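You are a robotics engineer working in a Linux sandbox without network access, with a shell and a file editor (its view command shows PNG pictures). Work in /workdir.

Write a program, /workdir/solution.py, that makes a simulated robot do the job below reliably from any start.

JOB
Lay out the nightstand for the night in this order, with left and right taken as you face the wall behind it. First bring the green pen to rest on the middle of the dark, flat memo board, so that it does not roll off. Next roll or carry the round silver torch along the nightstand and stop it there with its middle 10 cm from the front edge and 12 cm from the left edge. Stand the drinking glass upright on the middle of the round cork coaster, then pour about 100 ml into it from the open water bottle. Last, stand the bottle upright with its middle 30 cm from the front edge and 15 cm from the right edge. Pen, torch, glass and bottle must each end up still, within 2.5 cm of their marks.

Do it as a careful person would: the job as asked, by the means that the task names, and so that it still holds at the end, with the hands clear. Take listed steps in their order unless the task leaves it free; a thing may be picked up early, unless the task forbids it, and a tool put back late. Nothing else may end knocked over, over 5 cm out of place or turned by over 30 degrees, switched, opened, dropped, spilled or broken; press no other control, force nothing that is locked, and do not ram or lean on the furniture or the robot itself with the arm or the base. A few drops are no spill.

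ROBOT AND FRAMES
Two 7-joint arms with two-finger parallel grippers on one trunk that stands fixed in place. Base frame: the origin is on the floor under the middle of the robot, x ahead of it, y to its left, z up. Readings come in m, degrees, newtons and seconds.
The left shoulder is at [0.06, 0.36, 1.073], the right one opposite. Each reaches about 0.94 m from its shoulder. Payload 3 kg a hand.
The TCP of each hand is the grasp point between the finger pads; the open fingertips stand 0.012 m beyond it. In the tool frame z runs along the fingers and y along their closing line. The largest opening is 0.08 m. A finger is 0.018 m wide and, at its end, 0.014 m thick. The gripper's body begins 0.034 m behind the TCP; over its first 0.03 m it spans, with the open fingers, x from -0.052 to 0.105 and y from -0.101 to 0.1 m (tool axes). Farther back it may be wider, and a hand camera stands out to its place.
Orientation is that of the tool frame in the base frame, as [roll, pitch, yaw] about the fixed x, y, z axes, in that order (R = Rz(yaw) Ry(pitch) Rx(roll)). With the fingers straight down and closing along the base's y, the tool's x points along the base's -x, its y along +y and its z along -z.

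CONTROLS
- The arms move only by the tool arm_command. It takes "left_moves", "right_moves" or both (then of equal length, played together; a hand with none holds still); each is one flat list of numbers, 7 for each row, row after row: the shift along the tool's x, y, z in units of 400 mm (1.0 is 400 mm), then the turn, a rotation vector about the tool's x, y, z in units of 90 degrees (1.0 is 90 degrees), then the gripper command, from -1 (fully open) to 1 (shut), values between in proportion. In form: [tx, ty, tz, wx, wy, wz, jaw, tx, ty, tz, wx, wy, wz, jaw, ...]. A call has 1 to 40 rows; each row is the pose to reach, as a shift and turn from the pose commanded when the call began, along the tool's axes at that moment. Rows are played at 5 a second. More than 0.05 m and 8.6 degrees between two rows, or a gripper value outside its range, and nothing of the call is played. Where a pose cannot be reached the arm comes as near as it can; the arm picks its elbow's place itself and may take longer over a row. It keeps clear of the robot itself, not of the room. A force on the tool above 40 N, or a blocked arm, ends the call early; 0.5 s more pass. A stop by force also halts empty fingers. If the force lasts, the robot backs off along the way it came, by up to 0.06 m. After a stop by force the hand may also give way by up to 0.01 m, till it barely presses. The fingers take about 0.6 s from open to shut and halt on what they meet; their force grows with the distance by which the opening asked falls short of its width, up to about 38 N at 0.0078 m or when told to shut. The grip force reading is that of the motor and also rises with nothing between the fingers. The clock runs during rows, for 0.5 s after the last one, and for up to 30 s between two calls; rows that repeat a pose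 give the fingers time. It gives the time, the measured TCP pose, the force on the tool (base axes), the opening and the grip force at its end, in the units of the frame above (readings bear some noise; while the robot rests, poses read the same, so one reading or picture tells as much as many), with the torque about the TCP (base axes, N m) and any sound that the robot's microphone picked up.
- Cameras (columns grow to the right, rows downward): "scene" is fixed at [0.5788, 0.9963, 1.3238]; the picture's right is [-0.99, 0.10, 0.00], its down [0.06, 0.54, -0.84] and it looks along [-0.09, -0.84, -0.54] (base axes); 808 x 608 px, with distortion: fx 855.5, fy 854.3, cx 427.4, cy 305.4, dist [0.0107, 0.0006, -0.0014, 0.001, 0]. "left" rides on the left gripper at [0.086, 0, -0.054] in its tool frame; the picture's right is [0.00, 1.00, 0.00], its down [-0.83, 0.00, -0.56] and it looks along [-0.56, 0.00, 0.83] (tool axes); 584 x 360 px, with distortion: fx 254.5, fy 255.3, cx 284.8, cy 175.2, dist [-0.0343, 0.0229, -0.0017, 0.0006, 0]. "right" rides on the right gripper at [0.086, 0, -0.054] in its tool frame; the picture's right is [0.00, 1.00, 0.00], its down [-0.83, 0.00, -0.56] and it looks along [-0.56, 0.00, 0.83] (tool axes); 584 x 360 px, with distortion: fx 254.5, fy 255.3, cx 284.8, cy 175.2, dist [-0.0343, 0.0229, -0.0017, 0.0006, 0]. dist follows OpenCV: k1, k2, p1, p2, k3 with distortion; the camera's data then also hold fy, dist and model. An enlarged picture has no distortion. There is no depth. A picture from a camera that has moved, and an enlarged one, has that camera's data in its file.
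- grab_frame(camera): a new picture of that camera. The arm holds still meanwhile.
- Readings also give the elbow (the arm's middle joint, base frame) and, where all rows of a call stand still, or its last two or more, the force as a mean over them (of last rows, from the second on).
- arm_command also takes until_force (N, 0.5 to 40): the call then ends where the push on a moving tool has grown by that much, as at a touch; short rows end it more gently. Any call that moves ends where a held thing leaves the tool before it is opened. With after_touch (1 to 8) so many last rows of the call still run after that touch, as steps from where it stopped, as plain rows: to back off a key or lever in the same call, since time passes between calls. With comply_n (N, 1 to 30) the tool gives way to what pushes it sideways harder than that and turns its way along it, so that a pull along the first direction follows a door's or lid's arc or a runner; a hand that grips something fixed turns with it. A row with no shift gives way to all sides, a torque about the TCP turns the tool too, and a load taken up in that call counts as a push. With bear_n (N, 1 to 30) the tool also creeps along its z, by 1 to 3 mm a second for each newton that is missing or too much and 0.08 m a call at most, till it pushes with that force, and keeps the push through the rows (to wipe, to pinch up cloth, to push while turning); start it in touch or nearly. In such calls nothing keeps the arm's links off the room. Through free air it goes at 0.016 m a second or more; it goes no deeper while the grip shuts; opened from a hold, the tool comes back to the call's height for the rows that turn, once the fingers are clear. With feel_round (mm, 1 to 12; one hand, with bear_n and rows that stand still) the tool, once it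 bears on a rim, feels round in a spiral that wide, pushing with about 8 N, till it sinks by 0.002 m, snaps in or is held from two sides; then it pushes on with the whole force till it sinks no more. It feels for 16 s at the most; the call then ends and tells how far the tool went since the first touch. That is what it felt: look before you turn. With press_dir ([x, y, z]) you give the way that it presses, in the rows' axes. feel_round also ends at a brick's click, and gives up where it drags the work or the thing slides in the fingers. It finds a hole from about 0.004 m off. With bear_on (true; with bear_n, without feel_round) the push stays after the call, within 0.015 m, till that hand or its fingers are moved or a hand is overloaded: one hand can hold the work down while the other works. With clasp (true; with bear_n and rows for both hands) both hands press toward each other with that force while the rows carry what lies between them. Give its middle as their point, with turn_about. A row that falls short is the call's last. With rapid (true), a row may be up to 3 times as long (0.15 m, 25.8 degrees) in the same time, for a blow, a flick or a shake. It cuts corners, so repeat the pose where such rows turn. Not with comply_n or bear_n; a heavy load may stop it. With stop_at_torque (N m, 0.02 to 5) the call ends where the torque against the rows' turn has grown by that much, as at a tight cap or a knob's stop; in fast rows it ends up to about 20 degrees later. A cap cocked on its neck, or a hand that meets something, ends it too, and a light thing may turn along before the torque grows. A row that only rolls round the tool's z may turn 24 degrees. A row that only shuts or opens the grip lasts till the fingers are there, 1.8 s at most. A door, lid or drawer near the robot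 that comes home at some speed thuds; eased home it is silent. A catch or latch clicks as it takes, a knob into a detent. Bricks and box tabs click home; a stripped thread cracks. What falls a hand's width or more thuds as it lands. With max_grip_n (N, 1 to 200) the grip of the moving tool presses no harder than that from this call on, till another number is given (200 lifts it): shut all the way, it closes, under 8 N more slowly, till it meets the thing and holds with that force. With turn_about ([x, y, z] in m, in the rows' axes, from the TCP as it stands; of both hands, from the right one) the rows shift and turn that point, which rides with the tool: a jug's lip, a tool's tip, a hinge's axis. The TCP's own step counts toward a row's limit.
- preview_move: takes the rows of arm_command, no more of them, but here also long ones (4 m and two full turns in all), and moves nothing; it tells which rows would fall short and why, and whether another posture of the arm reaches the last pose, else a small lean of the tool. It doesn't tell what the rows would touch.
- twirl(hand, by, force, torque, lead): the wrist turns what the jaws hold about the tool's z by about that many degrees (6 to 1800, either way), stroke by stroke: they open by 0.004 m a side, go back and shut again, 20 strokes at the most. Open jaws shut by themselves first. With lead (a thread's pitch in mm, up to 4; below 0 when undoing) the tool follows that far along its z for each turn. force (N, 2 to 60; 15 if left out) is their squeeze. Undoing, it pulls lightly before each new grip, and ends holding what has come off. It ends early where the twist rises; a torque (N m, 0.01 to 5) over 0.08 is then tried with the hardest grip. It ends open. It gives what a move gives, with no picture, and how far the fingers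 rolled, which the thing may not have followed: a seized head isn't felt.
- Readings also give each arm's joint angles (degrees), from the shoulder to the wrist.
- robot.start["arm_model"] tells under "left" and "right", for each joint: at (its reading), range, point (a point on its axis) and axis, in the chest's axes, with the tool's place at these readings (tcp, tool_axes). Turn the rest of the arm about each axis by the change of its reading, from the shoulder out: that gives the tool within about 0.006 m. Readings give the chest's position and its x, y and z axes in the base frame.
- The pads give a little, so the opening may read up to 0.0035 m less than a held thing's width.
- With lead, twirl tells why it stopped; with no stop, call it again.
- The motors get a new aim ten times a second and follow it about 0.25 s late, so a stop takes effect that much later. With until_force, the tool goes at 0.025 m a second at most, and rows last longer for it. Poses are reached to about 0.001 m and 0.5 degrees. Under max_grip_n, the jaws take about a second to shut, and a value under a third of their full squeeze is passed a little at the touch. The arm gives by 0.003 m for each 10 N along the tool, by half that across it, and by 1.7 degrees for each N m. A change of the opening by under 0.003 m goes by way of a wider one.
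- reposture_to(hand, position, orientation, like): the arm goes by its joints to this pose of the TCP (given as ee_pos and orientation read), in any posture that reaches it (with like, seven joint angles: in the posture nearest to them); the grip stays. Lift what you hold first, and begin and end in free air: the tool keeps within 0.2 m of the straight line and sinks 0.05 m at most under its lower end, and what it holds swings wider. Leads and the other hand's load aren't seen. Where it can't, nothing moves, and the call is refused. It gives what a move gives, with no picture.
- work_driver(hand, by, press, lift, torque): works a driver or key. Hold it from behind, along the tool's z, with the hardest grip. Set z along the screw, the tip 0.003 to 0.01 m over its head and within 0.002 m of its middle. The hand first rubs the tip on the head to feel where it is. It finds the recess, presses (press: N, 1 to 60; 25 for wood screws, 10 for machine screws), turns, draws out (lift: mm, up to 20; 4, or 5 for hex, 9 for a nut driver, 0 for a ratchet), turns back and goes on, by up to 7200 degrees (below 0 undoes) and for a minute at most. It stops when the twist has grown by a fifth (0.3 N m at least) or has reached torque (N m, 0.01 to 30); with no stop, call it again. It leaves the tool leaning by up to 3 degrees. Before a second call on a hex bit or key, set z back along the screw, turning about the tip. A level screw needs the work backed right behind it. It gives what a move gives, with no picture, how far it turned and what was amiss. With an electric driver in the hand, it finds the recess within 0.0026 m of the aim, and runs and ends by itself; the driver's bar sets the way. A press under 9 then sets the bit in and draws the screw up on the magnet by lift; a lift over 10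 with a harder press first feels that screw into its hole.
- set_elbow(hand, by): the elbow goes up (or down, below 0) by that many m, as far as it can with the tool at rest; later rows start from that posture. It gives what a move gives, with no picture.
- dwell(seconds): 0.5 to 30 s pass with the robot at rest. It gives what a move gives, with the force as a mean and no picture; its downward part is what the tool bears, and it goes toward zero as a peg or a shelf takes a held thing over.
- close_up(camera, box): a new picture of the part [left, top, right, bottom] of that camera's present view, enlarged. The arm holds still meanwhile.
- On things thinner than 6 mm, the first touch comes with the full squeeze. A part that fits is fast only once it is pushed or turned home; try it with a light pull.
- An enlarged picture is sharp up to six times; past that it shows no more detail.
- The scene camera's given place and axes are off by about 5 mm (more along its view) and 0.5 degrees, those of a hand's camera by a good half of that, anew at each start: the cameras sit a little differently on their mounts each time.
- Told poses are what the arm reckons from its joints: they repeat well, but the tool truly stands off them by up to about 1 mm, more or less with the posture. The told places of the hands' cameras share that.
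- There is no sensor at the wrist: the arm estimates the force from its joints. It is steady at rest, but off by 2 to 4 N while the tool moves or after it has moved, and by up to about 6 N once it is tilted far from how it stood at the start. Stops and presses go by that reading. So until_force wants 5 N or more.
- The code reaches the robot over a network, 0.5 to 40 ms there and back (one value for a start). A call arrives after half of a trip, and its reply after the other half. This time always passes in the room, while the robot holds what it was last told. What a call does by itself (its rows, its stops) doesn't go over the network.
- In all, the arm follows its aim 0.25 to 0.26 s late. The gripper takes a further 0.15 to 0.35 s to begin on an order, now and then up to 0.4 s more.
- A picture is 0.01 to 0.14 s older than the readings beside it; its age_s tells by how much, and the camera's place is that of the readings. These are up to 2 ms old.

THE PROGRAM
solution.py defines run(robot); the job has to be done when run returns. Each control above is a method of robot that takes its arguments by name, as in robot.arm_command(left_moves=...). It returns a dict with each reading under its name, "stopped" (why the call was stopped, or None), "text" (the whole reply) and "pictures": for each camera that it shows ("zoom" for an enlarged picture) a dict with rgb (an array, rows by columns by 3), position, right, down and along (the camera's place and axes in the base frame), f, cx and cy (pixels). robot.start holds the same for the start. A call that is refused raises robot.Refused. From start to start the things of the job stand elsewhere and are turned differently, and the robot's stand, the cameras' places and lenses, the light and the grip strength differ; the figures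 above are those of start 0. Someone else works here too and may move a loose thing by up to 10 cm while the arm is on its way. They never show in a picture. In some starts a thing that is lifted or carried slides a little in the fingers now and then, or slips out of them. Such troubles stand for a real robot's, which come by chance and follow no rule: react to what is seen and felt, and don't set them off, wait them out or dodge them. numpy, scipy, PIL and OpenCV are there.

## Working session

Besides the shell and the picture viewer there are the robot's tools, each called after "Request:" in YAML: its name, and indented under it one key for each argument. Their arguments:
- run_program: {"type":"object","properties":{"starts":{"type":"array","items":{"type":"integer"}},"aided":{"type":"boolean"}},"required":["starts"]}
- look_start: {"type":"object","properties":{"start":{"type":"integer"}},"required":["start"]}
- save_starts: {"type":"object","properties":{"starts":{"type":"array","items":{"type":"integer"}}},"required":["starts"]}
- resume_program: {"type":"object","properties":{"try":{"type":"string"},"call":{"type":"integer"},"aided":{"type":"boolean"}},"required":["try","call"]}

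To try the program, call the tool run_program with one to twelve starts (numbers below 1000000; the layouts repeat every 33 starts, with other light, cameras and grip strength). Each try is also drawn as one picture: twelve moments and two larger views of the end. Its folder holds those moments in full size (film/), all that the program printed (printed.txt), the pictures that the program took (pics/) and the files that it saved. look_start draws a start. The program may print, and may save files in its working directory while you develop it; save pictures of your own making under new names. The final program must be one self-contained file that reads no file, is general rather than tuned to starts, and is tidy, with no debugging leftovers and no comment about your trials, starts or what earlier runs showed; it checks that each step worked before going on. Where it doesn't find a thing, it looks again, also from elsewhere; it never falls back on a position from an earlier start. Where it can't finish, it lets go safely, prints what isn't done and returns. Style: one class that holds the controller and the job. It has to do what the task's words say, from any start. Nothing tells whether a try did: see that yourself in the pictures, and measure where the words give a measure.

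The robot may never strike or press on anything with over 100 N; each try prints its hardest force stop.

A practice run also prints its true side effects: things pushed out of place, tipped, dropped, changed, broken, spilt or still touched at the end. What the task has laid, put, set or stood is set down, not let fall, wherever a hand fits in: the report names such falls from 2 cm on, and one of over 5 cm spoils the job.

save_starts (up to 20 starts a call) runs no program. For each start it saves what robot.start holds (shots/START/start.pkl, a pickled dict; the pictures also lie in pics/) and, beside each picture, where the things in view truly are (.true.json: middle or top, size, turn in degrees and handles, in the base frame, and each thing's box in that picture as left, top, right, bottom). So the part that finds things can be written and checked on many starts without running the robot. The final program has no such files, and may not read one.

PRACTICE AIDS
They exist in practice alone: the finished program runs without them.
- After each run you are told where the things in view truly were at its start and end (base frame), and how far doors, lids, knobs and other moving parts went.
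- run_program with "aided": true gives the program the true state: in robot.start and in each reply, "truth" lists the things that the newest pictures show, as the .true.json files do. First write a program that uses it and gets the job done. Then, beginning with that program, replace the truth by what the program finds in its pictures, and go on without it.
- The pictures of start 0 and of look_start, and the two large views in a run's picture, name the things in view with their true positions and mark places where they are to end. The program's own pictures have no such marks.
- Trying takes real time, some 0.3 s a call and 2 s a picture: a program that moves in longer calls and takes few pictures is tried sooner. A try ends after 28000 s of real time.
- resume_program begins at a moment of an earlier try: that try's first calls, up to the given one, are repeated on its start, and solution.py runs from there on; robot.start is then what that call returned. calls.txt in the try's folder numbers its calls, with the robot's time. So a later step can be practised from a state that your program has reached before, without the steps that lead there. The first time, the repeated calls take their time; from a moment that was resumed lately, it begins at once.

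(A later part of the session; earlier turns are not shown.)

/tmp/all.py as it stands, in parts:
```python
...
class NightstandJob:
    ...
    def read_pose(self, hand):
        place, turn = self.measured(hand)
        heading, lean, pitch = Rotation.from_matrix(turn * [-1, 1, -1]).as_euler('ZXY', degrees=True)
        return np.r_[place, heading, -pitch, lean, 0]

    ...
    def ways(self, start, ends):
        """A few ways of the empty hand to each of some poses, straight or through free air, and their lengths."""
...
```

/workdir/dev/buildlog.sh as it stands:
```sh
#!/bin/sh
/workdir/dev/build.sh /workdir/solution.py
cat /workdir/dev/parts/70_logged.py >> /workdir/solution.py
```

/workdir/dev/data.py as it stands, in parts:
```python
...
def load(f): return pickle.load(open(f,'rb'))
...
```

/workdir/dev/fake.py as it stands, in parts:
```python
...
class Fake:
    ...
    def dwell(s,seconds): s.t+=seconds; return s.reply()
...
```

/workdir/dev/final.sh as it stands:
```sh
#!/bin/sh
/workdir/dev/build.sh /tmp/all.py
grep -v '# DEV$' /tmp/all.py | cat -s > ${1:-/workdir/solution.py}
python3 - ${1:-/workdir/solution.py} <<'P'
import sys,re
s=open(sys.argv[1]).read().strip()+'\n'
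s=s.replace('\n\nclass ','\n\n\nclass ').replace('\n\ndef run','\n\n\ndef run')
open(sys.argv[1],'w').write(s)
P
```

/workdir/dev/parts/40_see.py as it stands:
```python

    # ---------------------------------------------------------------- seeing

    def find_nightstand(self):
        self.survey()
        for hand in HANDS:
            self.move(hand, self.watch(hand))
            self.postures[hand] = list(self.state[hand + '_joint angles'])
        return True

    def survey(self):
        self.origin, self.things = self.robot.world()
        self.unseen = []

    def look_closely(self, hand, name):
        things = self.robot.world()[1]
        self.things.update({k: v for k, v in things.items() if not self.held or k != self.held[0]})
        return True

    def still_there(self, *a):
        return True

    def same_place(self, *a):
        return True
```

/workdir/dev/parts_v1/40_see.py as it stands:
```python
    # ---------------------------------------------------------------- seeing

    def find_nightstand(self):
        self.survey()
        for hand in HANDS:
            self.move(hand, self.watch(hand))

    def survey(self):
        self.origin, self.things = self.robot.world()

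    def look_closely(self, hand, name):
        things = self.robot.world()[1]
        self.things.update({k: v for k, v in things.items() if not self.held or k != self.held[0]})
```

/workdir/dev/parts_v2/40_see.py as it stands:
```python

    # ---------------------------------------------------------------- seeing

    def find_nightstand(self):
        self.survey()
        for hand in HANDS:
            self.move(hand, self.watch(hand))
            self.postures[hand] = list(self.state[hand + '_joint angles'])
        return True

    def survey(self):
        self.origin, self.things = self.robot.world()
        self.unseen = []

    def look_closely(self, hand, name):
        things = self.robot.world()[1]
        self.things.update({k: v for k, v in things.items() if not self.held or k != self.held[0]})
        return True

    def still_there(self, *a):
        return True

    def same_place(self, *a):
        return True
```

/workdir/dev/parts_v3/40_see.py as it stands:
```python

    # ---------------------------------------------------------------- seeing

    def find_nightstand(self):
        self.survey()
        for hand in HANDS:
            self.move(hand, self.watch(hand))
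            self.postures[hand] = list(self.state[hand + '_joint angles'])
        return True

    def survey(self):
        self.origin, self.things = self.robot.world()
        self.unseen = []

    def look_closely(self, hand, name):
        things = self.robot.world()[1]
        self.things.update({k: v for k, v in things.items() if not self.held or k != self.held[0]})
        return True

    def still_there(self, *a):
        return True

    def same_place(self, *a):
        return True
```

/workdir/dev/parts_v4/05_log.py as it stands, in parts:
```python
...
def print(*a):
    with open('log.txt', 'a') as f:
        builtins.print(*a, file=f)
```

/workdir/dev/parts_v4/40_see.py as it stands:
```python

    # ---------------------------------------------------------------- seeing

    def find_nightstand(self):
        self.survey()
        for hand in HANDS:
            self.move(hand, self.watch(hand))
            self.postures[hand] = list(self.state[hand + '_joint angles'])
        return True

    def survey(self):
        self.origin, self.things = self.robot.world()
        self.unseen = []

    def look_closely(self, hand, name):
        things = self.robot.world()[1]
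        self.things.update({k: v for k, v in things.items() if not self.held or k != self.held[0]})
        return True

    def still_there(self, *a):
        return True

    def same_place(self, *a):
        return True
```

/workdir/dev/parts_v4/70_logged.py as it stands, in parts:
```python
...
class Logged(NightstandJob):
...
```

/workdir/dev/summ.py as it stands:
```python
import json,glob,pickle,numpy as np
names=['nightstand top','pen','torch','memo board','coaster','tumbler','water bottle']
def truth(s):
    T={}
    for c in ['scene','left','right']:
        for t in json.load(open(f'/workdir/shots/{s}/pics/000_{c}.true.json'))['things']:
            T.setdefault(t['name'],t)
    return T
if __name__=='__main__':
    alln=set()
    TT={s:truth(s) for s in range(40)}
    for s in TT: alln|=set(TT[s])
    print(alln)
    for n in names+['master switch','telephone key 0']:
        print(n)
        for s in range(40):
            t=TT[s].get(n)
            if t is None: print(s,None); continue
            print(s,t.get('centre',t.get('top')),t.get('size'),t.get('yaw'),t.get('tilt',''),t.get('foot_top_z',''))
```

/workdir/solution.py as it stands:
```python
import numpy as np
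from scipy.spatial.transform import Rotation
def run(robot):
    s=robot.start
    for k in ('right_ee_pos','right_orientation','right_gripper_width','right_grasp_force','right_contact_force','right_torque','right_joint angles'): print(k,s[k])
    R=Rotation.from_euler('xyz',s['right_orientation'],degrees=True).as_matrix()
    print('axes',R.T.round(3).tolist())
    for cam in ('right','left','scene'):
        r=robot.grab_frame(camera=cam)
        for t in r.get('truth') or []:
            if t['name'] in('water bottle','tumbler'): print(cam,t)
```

```bash
cd /workdir; cp dev/final_v1.py solution.py; cat > dev/digest.py <<'E'
"""digest of unaided runs from calls.txt and the zoom pictures' sizes"""
import sys,glob,re
for pat in sys.argv[1:]:
  for run in sorted(glob.glob(f'/workdir/runs/{pat}*')):
    c=[l.split() for l in open(run+'/calls.txt')]; s=''.join({'arm_command':'a','close_up':'c','dwell':'d','reposture_to':'r'}.get(x[3],'?') for x in c)
    goes=[m for m in re.finditer('cc+',s)]
    parts=[]
    for a,b in zip(goes,goes[1:]):
        seg=s[a.end():b.start()]; parts.append('%d%s'%(len(seg),'P%d'%((seg.count('d')-1)//2) if 'd' in seg else ''))
    print(run[-9:],c[-1][1],'s',' '.join(parts),'|',open(run+'/printed.txt').read().strip())
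E
python3 dev/digest.py 019; cat dev/build.sh; sed -n 1,100p dev/parts/45_pour.py | grep -n "" | sed -n 24,46p; cat dev/dry.sh
```

```text
tart49995 213.3 s 2 19 17 19 45P4 | Done; the glass holds about 101 ml.
tart49998 220.0 s 2 20 18 21 47P4 | Done; the glass holds about 103 ml.
tart50001 254.0 s 2 9 19 14 17 19 47P4 | Done; the glass holds about 99 ml.
tart50004 259.5 s 2 20 18 20 18 45P4 | Done; the glass holds about 101 ml.
tart50007 218.9 s 2 21 20 19 48P4 | Done; the glass holds about 99 ml.
tart50010 213.8 s 2 19 17 19 44P4 | Done; the glass holds about 100 ml.
tart50013 281.6 s 2 17 19 19 18 18 45P4 | Done; the glass holds about 99 ml.
tart50016 689.7 s 2 22 17 9 15 20 21 18 61P7 12 67P8 54P6 | Done; the glass holds about 98 ml.
tart50019 255.3 s 2 18 19 10 20 50P5 | Done; the glass holds about 106 ml.
tart50022 257.0 s 2 19 19 20 20 46P4 | Done; the glass holds about 97 ml.
tart50025 221.4 s 2 22 18 19 46P4 | Done; the glass holds about 95 ml.
#!/bin/sh
# usage: build.sh out [see-part]
cd /workdir/dev/parts
cat 00_head.py 10_geom.py 20_plan.py 30_ctrl.py ${2:-42_see.py} 45_pour.py 50_job.py > $1
24:    def plan_pour(self, hand):
25:        """The way to beside the glass, and a heading and skew that pour clear of it and in the other hand's sight."""
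26:        ways = np.array(list(product(np.arange(138, 235, 12), (-50, -35, -20, 0, 20, 35, 50, 58, 65, 72, 80))))
27:        tails = np.array([self.pour_poses(*way, np.arange(0, 87, 8.6)) for way in ways])
28:        bodies = self.loaded_bodies(hand)
29:        gap = np.min([self.clearance(tails, spheres, self.obstacles({'bottle'})).min(1) for spheres, _ in bodies], 0)
30:        foot, eye = self.things['glass'][:3] + (0, 0, 0.03), self.lookout()[:3] + self.rotation(self.lookout()) @ CAMERA
31:        sight = (eye - foot) / np.linalg.norm(eye - foot)
32:
33:        def off_sight(points):
34:            along = np.maximum((points - foot) @ sight, 0.04)
35:            return np.linalg.norm(points - foot - along[..., None] * sight, axis=-1) - 0.025
36:
37:        ease, arm = self.trace(hand, self.sampled(np.insert(tails, 0, self.pose[hand], 1), 0.06, 9))
38:        view = np.minimum(self.clearance(tails[:, -3:], bodies[0][0], [off_sight]).min(1),
39:                          (off_sight(arm[:, -3:, :, :3]) - arm[:, -3:, :, 3]).min((1, 2)))
40:        costs = (self.tightness(gap) + self.strain(ease - 3) + ((ways[:, 0] - self.pose[hand][3]) / 60) ** 2
41:                 + np.interp(view, (-0.02, 0.015), (6, 0)))
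42:        plan = self.plan_carry(hand, tails[:, 0], costs, tails)
43:        if plan: print('  pour plan', ways[plan[1]].tolist(), 'gap %.3f ease %.0f v%.0f' % (gap[plan[1]], ease[plan[1]], view[plan[1]] * 1000))  # DEV
44:        return plan and (plan[0], ways[plan[1]])
45:
46:    def water(self, most=np.inf):
cd /workdir/dev; ./build.sh /workdir/dev/job_dry.py 40_see.py; export OMP_NUM_THREADS=1 OPENBLAS_NUM_THREADS=1
a=(); b=(); i=0; for n in "$@"; do if [ $((i%2)) = 0 ]; then a+=($n); else b+=($n); fi; i=$((i+1)); done
python3 fake.py ${a[@]} > d1.txt 2>&1 & python3 fake.py ${b[@]} > d2.txt 2>&1; wait
cat d1.txt d2.txt | python3 digest.py | sort -n
```

```bash
cd /workdir; cat > dev/ends.py <<'E'
"""montage of the last water picture and the last film frame of runs"""
import sys,glob,cv2,json,re,numpy as np
ims=[]
for pat in sys.argv[1:]:
  for run in sorted(glob.glob(f'/workdir/runs/{pat}*')):
    c=[l.split()[3] for l in open(run+'/calls.txt')]; z=sorted(glob.glob(run+'/pics/*_zoom.png'))
    k=max([i for i,x in enumerate(c) if x=='dwell'] or [0]); n=c[:k+1].count('close_up')
    w=cv2.imread(z[min(n,len(z)-1)]); h,wd=w.shape[:2]; w=w[:,max(wd//2-h//2+20,0):wd//2+h//2-20][::-1,::-1]
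    f=cv2.imread(sorted(glob.glob(run+'/film/*.png'))[-1])[60:380,110:470]
    im=np.hstack([cv2.resize(f,(270,240)),cv2.resize(w,(210,240))]); im=(255*(im/255.)**0.65).astype(np.uint8)
    cv2.putText(im,run.split('start')[1],(4,16),0,0.55,(0,255,255),2); ims.append(im)
while len(ims)%3: ims.append(ims[0]*0)
cv2.imwrite('/workdir/dev/m1.png',np.vstack([np.hstack(ims[k:k+3]) for k in range(0,len(ims),3)]))
E
python3 dev/ends.py 019
```

```text
(no output)
```

View /workdir/dev/m1.png

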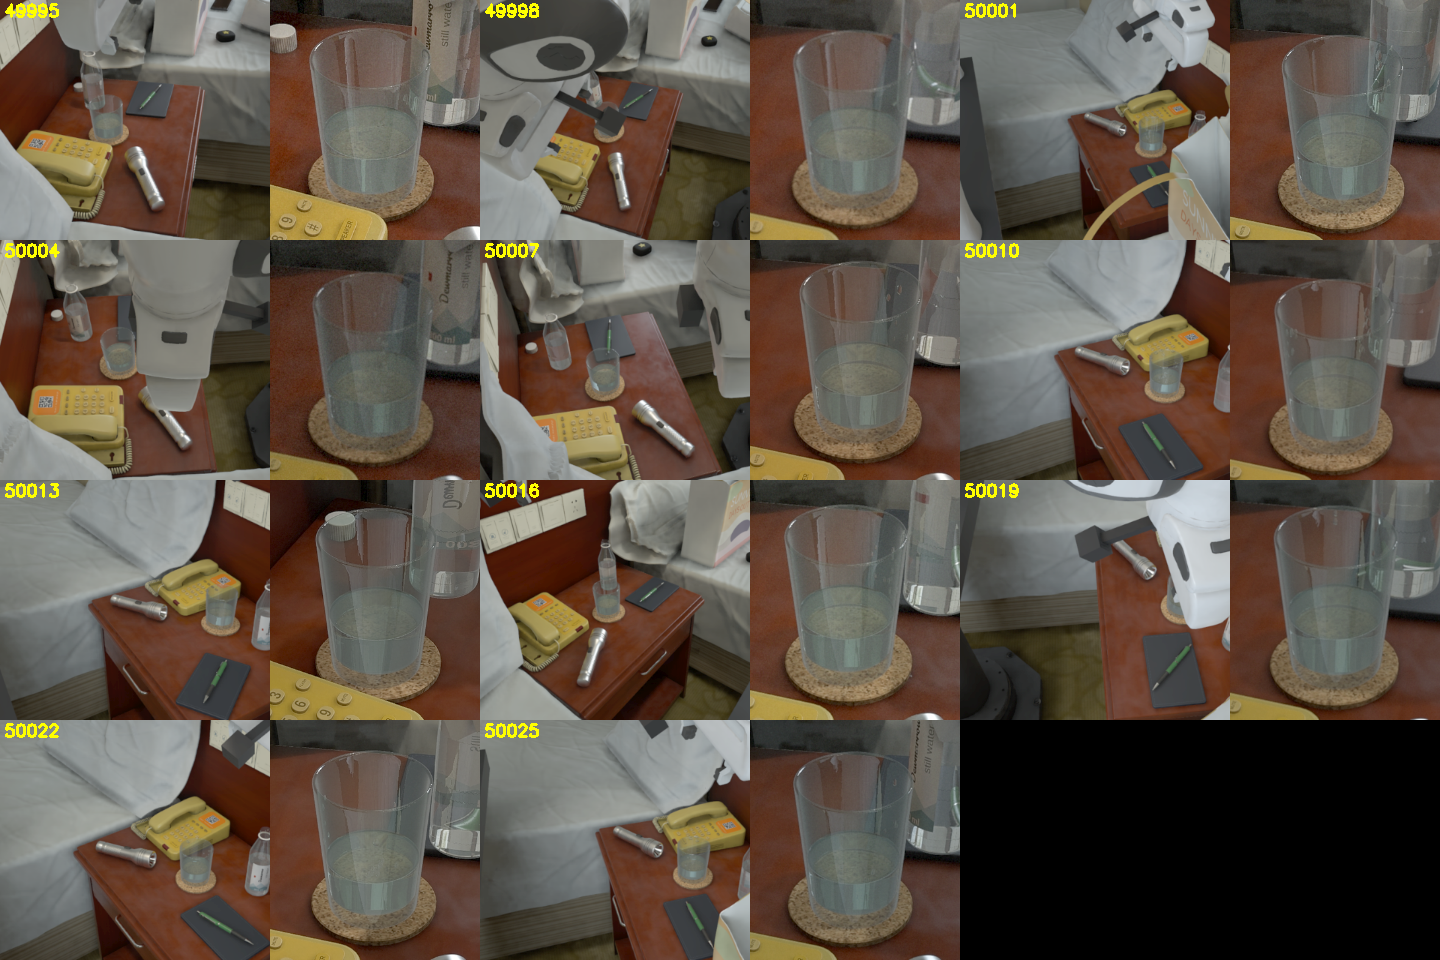

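```bash
cd /workdir/dev; cp -r parts parts_v5; python3 - <<'E'
p='parts/45_pour.py'; s=open(p).read()
s=s.replace('''        """The way to beside the glass, and a heading and skew that pour clear of it and in the other hand's sight."""
''','''        """The way to beside the glass, and a heading and skew that pour clear of it and in the other hand's sight.
        A small skew is unwelcome: tipped about the fingers' closing line, a bottle pivots between the pads."""
''')
s=s.replace('''                 + np.interp(view, (-0.02, 0.015), (6, 0)))''','''                 + np.interp(view, (-0.02, 0.015), (6, 0)) + np.interp(np.abs(ways[:, 1]), (0, 50), (24, 0)))''')
open(p,'w').write(s)
E
cat digest.py | head -30; git -C /workdir log --oneline 2>/dev/null | head -3; ls
```

```text
"""digest of unaided runs from calls.txt and the zoom pictures' sizes"""
import sys,glob,re
for pat in sys.argv[1:]:
  for run in sorted(glob.glob(f'/workdir/runs/{pat}*')):
    c=[l.split() for l in open(run+'/calls.txt')]; s=''.join({'arm_command':'a','close_up':'c','dwell':'d','reposture_to':'r'}.get(x[3],'?') for x in c)
    goes=[m for m in re.finditer('cc+',s)]
    parts=[]
    for a,b in zip(goes,goes[1:]):
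        seg=s[a.end():b.start()]; parts.append('%d%s'%(len(seg),'P%d'%((seg.count('d')-1)//2) if 'd' in seg else ''))
    print(run[-9:],c[-1][1],'s',' '.join(parts),'|',open(run+'/printed.txt').read().strip())
__pycache__
all.txt
base.py
build.sh
buildlog.sh
bundle.py
carve.npz
carve.py
col.py
d1.txt
d2.txt
data.py
dbg.py
dbg2.py
digest.py
dry.sh
ends.py
fake.py
final.sh
final_v1.py
jig.txt
job_dry.py
kin.py
lg.py
m1.png
m2.png
mont.py
mounts.pkl
mounts0.pkl
mounts1.pkl
parts
parts_v1
parts_v2
parts_v3
parts_v4
parts_v5
pourcalc.py
pt.py
rect.py
st.py
summ.py
t1.py
t10.py
t11.py
t12.py
t13.py
t14.py
t15.py
t16.py
t17.py
t18.py
t18.sh
t19.py
t2.py
t20.py
t20.sh
t21.py
t21.sh
t21s.py
t22.py
t23.py
t23.sh
t24.py
t25.py
t26.py
t27.py
t28.py
t29.py
t3.py
t30.py
t4.py
t5.py
t6.py
t7.py
t8.py
t9.py
tr.py
unwrap.py
```

```bash
cd /workdir/dev; mv digest.py calls.py; sed -i 's/| python3 digest.py | sort -n/> dry.txt/' dry.sh; time bash dry.sh $(seq 0 32); grep -c . dry.txt; grep -h "pour plan\|Done\|Not done\|Error" dry.txt | sed 's/gap.*ease/e/' | paste - - | awk '{$1=$1};1' | head -50
```

```text
1607
pour plan [174, 65] e 20 v20 Done; the glass holds about 97 ml.
pour plan [186, 50] e 18 v20 Done; the glass holds about 97 ml.
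pour plan [186, 65] e 17 v20 Done; the glass holds about 97 ml.
pour plan [186, 58] e 19 v20 Done; the glass holds about 97 ml.
pour plan [162, 65] e 21 v20 Done; the glass holds about 97 ml.
pour plan [174, 65] e 27 v20 Done; the glass holds about 97 ml.
pour plan [174, 58] e 17 v20 Done; the glass holds about 97 ml.
pour plan [162, 50] e 18 v20 Done; the glass holds about 97 ml.
pour plan [174, 50] e 27 v20 Done; the glass holds about 97 ml.
pour plan [186, 65] e 18 v20 Done; the glass holds about 97 ml.
pour plan [186, 58] e 24 v20 Done; the glass holds about 97 ml.
pour plan [174, 50] e 26 v20 Done; the glass holds about 97 ml.
pour plan [150, 58] e 9 v4 Done; the glass holds about 97 ml.
pour plan [174, 65] e 22 v20 Done; the glass holds about 97 ml.
pour plan [162, 50] e 30 v19 Done; the glass holds about 97 ml.
pour plan [162, 50] e 22 v19 Done; the glass holds about 97 ml.
pour plan [174, 50] e 29 v20 Done; the glass holds about 97 ml.
pour plan [186, 50] e 23 v20 Done; the glass holds about 97 ml.
pour plan [186, 58] e 19 v20 Done; the glass holds about 97 ml.
pour plan [174, 58] e 21 v20 Done; the glass holds about 97 ml.
pour plan [186, 65] e 24 v20 Done; the glass holds about 97 ml.
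pour plan [174, 58] e 22 v20 Done; the glass holds about 97 ml.
pour plan [174, 50] e 25 v20 Done; the glass holds about 97 ml.
pour plan [162, 58] e 23 v20 Done; the glass holds about 97 ml.
pour plan [174, 65] e 23 v20 Done; the glass holds about 97 ml.
pour plan [174, 58] e 29 v20 Done; the glass holds about 97 ml.
pour plan [162, 58] e 19 v20 Done; the glass holds about 97 ml.
pour plan [174, 58] e 21 v20 Done; the glass holds about 97 ml.
pour plan [174, 58] e 24 v20 Done; the glass holds about 97 ml.
pour plan [198, 65] e 14 v20 Done; the glass holds about 97 ml.
pour plan [174, 50] e 28 v20 Done; the glass holds about 97 ml.
pour plan [174, 58] e 29 v20 Done; the glass holds about 97 ml.
pour plan [174, 65] e 23 v20 Done; the glass holds about 97 ml.
real	2m27.057s
user	4m48.797s
sys	0m2.181s
```

```bash
cd /workdir; tail -22 runs/015_start139/solution.py; cat runs/015_start139/calls.txt | head -3; sed -n 1,30p dev/fake.py | cut -c1-200
```

```text
    j = NightstandJob.__new__(NightstandJob)
    j.robot, j.state = robot, robot.start
    j.origin, j.things, j.mounts, j.white, j.pose, j.held = d['origin'], d['things'], d['mounts'], d['white'], d['pose'], d['held']
    j.opening = {'left': WIDE, 'right': 0}
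    j.camera = lambda hand, first=robot.grab_frame(camera='left')['pictures']['left']: first
    out = open('log.txt', 'w')
    def series(n, tag):
        for k in range(n):
            j.state = robot.dwell(seconds=0.5 + 0.037 * (k % 3))
            out.write('%s %.1f %s\n' % (tag, j.state['time_s'], j.water()))
    way = (174, 50)
    series(14, 'a79')
    j.tilt('right', way, 79, 80.3)
    series(14, 'a80.3')
    j.tilt('right', way, 80.3, 74)
    series(10, 'b74')
    j.tilt('right', way, 74, 80.3)
    series(6, 'c80.3')
    j.tilt('right', way, 80.3, 81.3)
    series(14, 'c81.3')
    j.tilt('right', way, 81.3, 0)
    series(4, 'd0')
1 1.4 s arm_command
2 2.7 s arm_command
3 2.7 s close_up
import numpy as np,pickle,sys,time,importlib
from scipy.spatial.transform import Rotation as Rot
from kin import Chain
from summ import truth
NM={'pen':'pen','torch':'torch','memo board':'board','coaster':'coaster','tumbler':'glass','water bottle':'bottle'}
def world_of(T):
    n=T['nightstand top'];c=n.get('centre',n.get('top'));o=np.array([c[0]-0.2,c[1]-0.0014,0])
    th={}
    for k,v in NM.items():
        if k in T:
            t=T[k];p=t.get('centre',t.get('top'))
            th[v]=np.array([p[0],p[1],max(t['foot_top_z'][0],0.55),(t['yaw']+(360 if v in('pen','torch') else 180))%360-180 if v in('pen','torch','board') else 0.])
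    return o,th
class Fake:
    class Refused(Exception): pass
    def __init__(s,n,jig=None):
        s.start=pickle.load(open(f'/workdir/shots/{n}/start.pkl','rb'))
        s.ch={h:Chain(s.start['arm_model'][h],np.array(s.start['chest position'])) for h in('left','right')}
        s.q={h:np.radians(s.start[h+'_joint angles'])[None] for h in s.ch}
        s.cmd={h:(np.array(s.start[h+'_ee_pos']),Rot.from_euler('xyz',s.start[h+'_orientation'],degrees=True).as_matrix()) for h in s.ch}
        s.w={h:0.08 for h in s.ch}; s.o,s.th=world_of(truth(n)); s.held=None; s.t=0; s.minease=99; s.calls=0
    def world(s): return s.o.copy(),{k:v.copy() for k,v in s.th.items()}
    def reply(s,stopped=None):
        r={'stopped':stopped,'time_s':s.t}
        for h in s.ch:
            p,R,_,_=s.ch[h].fk(s.q[h])
            r.update({h+'_ee_pos':p[0].tolist(),h+'_orientation':Rot.from_matrix(R[0]).as_euler('xyz',degrees=True).tolist(),h+'_joint angles':np.degrees(s.q[h][0]).tolist(),h+'_gripper_width':s.w[h],
        return r
    def arm_command(s,left_moves=None,right_moves=None,**kw):
        h='left' if left_moves else 'right'; rows=np.reshape(left_moves or right_moves,(-1,7)); assert len(rows)<=40
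```

Request:
save_starts:
  starts: [50016]

```text
shots/50016: start.pkl, pics/000_scene.true.json, pics/000_right.true.json, pics/000_left.true.json
```

```bash
cd /workdir; cat > dev/buildres.sh <<'E'
#!/bin/sh
# logging build that can be resumed in a try of start $1
sh /workdir/dev/buildlog.sh
cat >> /workdir/solution.py <<P


def run(real):
    class Proxy:
        start = pickle.load(open('/workdir/shots/$1/start.pkl', 'rb'))
        def __getattr__(s, k): return getattr(real, k)
    job = Logged(Proxy())
    job.state = real.dwell(seconds=0.5)
    job.pose = {hand: job.read_pose(hand) for hand in HANDS}
    job.poured = ${2:-0}
    job.run()
P
E
sh dev/buildres.sh 50016; sed -n 1,22p runs/015_start139/solution.py >/dev/null; grep -n "pickle.load" runs/015_start139/solution.py | cut -c1-160
```

```text
1161:    d = pickle.load(open('/workdir/runs/012_start139/p034_water_left.pkl', 'rb')) if False else SAVED
```

```bash
cd /workdir; cat > dev/buildres.py <<'E'
"""logging build that can be resumed in a try of the given start: buildres.py START [poured]"""
import sys,pickle,base64,zlib,os,numpy as np
os.system('sh /workdir/dev/buildlog.sh')
s=pickle.load(open(f'/workdir/shots/{sys.argv[1]}/start.pkl','rb'))
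s['pictures']={k:dict(v,rgb=np.zeros_like(v['rgb'])) for k,v in s['pictures'].items() if k!='scene'}
blob=base64.b64encode(zlib.compress(pickle.dumps(s))).decode()
open('/workdir/solution.py','a').write(f'''

def run(real):
    import base64, zlib
    class Proxy:
        start = pickle.loads(zlib.decompress(base64.b64decode('{blob}')))
        def __getattr__(s, k): return getattr(real, k)
    job = Logged(Proxy())
    job.state = real.dwell(seconds=0.5)
    job.pose = {{hand: job.read_pose(hand) for hand in HANDS}}
    job.poured = {sys.argv[2] if len(sys.argv)>2 else 0}
    job.run()
''')
E
rm dev/buildres.sh; python3 dev/buildres.py 50016; wc solution.py
```

```text
 1304  8930 81707 solution.py
```

Request:
resume_program:
  try: "019_start50016"
  call: 146
  aided: true

```text
start 50016: the program ran to its end; ended at 377 s after 69 calls; force stops 0; side effects: none; picture: runs/023_start50016/film.png
truly, at the start (base frame, m): pen middle [0.599, 0.23, 0.555], turned -90.0 degrees; memo board middle [0.59, -0.1, 0.554], turned 0.0 degrees; torch middle [0.485, 0.192, 0.572], turned -90.0 degrees; nightstand top top [0.64, 0.076, 0.55], turned -90.0 degrees; tumbler middle [0.73, -0.058, 0.596], turned 166.0 degrees; coaster middle [0.64, 0.06, 0.553], turned -90.0 degrees; water bottle middle [0.792, 0.06, 0.637], turned 44.0 degrees; make-up-room switch middle [0.842, 0.212, 0.823], turned to -3.5 degrees (shut -4.0, open 4.0); do-not-disturb switch middle [0.842, 0.246, 0.823], turned to -3.5 degrees (shut -4.0, open 4.0); left lamp switch middle [0.842, 0.16, 0.823], turned to -3.5 degrees (shut -4.0, open 4.0); right lamp switch middle [0.842, 0.126, 0.823], turned to -3.5 degrees (shut -4.0, open 4.0); master switch middle [0.842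, 0.057, 0.823], turned to 3.5 degrees (shut -4.0, open 4.0); telephone redial key middle [0.656, 0.211, 0.581], slid to -0.0 (shut 0.0, open 0.002); telephone key star middle [0.678, 0.214, 0.583], slid to -0.0 (shut 0.0, open 0.002); telephone speaker key middle [0.656, 0.174, 0.581], slid to -0.0 (shut 0.0, open 0.002); telephone key 0 middle [0.678, 0.195, 0.583], slid to -0.0 (shut 0.0, open 0.002)
truly, at the end (base frame, m): pen middle [0.588, -0.097, 0.562], turned -90.0 degrees; memo board middle [0.59, -0.1, 0.554], turned 0.0 degrees; torch middle [0.539, 0.23, 0.572], turned -60.0 degrees; nightstand top top [0.64, 0.076, 0.55], turned -90.0 degrees; tumbler middle [0.64, 0.06, 0.602], turned 98.0 degrees; coaster middle [0.64, 0.06, 0.553], turned -90.0 degrees; water bottle middle [0.739, -0.05, 0.637], turned 61.0 degrees; do-not-disturb switch middle [0.842, 0.246, 0.823], turned to -3.5 degrees (shut -4.0, open 4.0); make-up-room switch middle [0.842, 0.212, 0.823], turned to -3.5 degrees (shut -4.0, open 4.0); left lamp switch middle [0.842, 0.16, 0.823], turned to -3.5 degrees (shut -4.0, open 4.0); tote bag middle [0.535, -0.538, 0.724]; right lamp switch middle [0.842, 0.126, 0.823], turned to -3.5 degrees (shut -4.0, open 4.0); master switch middle [0.842, 0.057, 0.823], turned to 3.5 degrees (shut -4.0, open 4.0); left pillow middle [0.734, 0.658, 0.721]
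truly, parts that move: make-up-room switch turns from -4 (shut) to 4 (open) degrees: -3.5 at the start, -3.5 to -3.5 on the way, -3.5 at the end; do-not-disturb switch turns from -4 (shut) to 4 (open) degrees: -3.5 at the start, -3.5 to -3.5 on the way, -3.5 at the end; left lamp switch turns from -4 (shut) to 4 (open) degrees: -3.5 at the start, -3.5 to -3.5 on the way, -3.5 at the end; right lamp switch turns from -4 (shut) to 4 (open) degrees: -3.5 at the start, -3.5 to -3.5 on the way, -3.5 at the end; master switch turns from -4 (shut) to 4 (open) degrees: 3.5 at the start, 3.5 to 3.5 on the way, 3.5 at the end; telephone redial key slides from 0 (shut) to 2 (open) mm: -0 at the start, -0 to -0 on the way, -0 at the end; telephone key star slides from 0 (shut) to 2 (open) mm: -0 at the start, -0 to -0 on the way, -0 at the end; telephone speaker key slides from 0 (shut) to 2 (open) mm: -0 at the start, -0 to -0 on the way, -0 at the end
```

```bash
cd /workdir; python3 dev/lg.py -v 022; grep -h "inhand bottle\|  tilt" runs/022*/log.txt
```

```text
grep: runs/022*/log.txt: No such file or directory
```

```bash
cd /workdir; python3 dev/lg.py -v 023; grep -h "inhand bottle\|  tilt" runs/023*/log.txt
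```

```text
## 023_start50016
 cal0.7 cal0.69 {origin [-2.4, 0.7]} [boa -2,0,0 q65*] [coa -2,1,0 q54* #6] [pen 1,1,-1 q52* #6] [tor -3,0,0 q95*] [bot -1,1,0 q90*] [gla -1,2,0 q70*] [coa 0,1,0 q55] [pen 1,1,-1 q40 #8]
t=282 pour Rbody4 h144 p-64 N(bot 2,-1,0 q95) Rbody2 h144 p-64 s95 s36 s40 g55.6 c13 P[162,72]g09e20v20 ih[-10,0,8] N(gla -1,9,0 q52 #13) w23/58/11@71.0 w38/59/8@75.0 w68/57/9@79.0 w101/55/3@81.9 w102/60/1 c12 low-1 T e2/55.0 [boa -2,0,0 q81] [coa -1,0,0 q55] [pen 1,1,-1 q51 #21] [tor -2,0,0 q98] [bot -1,1,0 q91] [gla -1,2,0 q76]
t=377 END {Done; the glass holds about 102 ml.}
  inhand bottle [-10.0, -0.0, 8.0] tilt 0
  inhand bottle [-10.0, 0.0, 9.0] tilt 65
  tilt 71.0 poured 23
  inhand bottle [-10.0, 0.0, 8.0] tilt 69
  tilt 75.0 poured 38
  inhand bottle [-9.0, -0.0, 8.0] tilt 73
  tilt 79.0 poured 68
  inhand bottle [-9.0, -0.0, 9.0] tilt 76
  tilt 81.9 poured 101
  inhand bottle [-10.0, -0.0, 9.0] tilt 1
  inhand bottle [-10.0, -0.0, 9.0] tilt 0
```

```bash
cd /workdir; sh dev/final.sh; cp solution.py dev/final_v2.py; diff dev/final_v1.py solution.py; awk 'length>120' solution.py | wc -l; python3 -c "import solution"; rm -rf __pycache__
```

```text
937c937,938
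<         """The way to beside the glass, and a heading and skew that pour clear of it and in the other hand's sight."""
---
>         """The way to beside the glass, and a heading and skew that pour clear of it and in the other hand's sight.
>         A small skew is unwelcome: tipped about the fingers' closing line, a bottle pivots between the pads."""
953c954
<                  + np.interp(view, (-0.02, 0.015), (6, 0)))
---
>                  + np.interp(view, (-0.02, 0.015), (6, 0)) + np.interp(np.abs(ways[:, 1]), (0, 50), (24, 0)))
0
```

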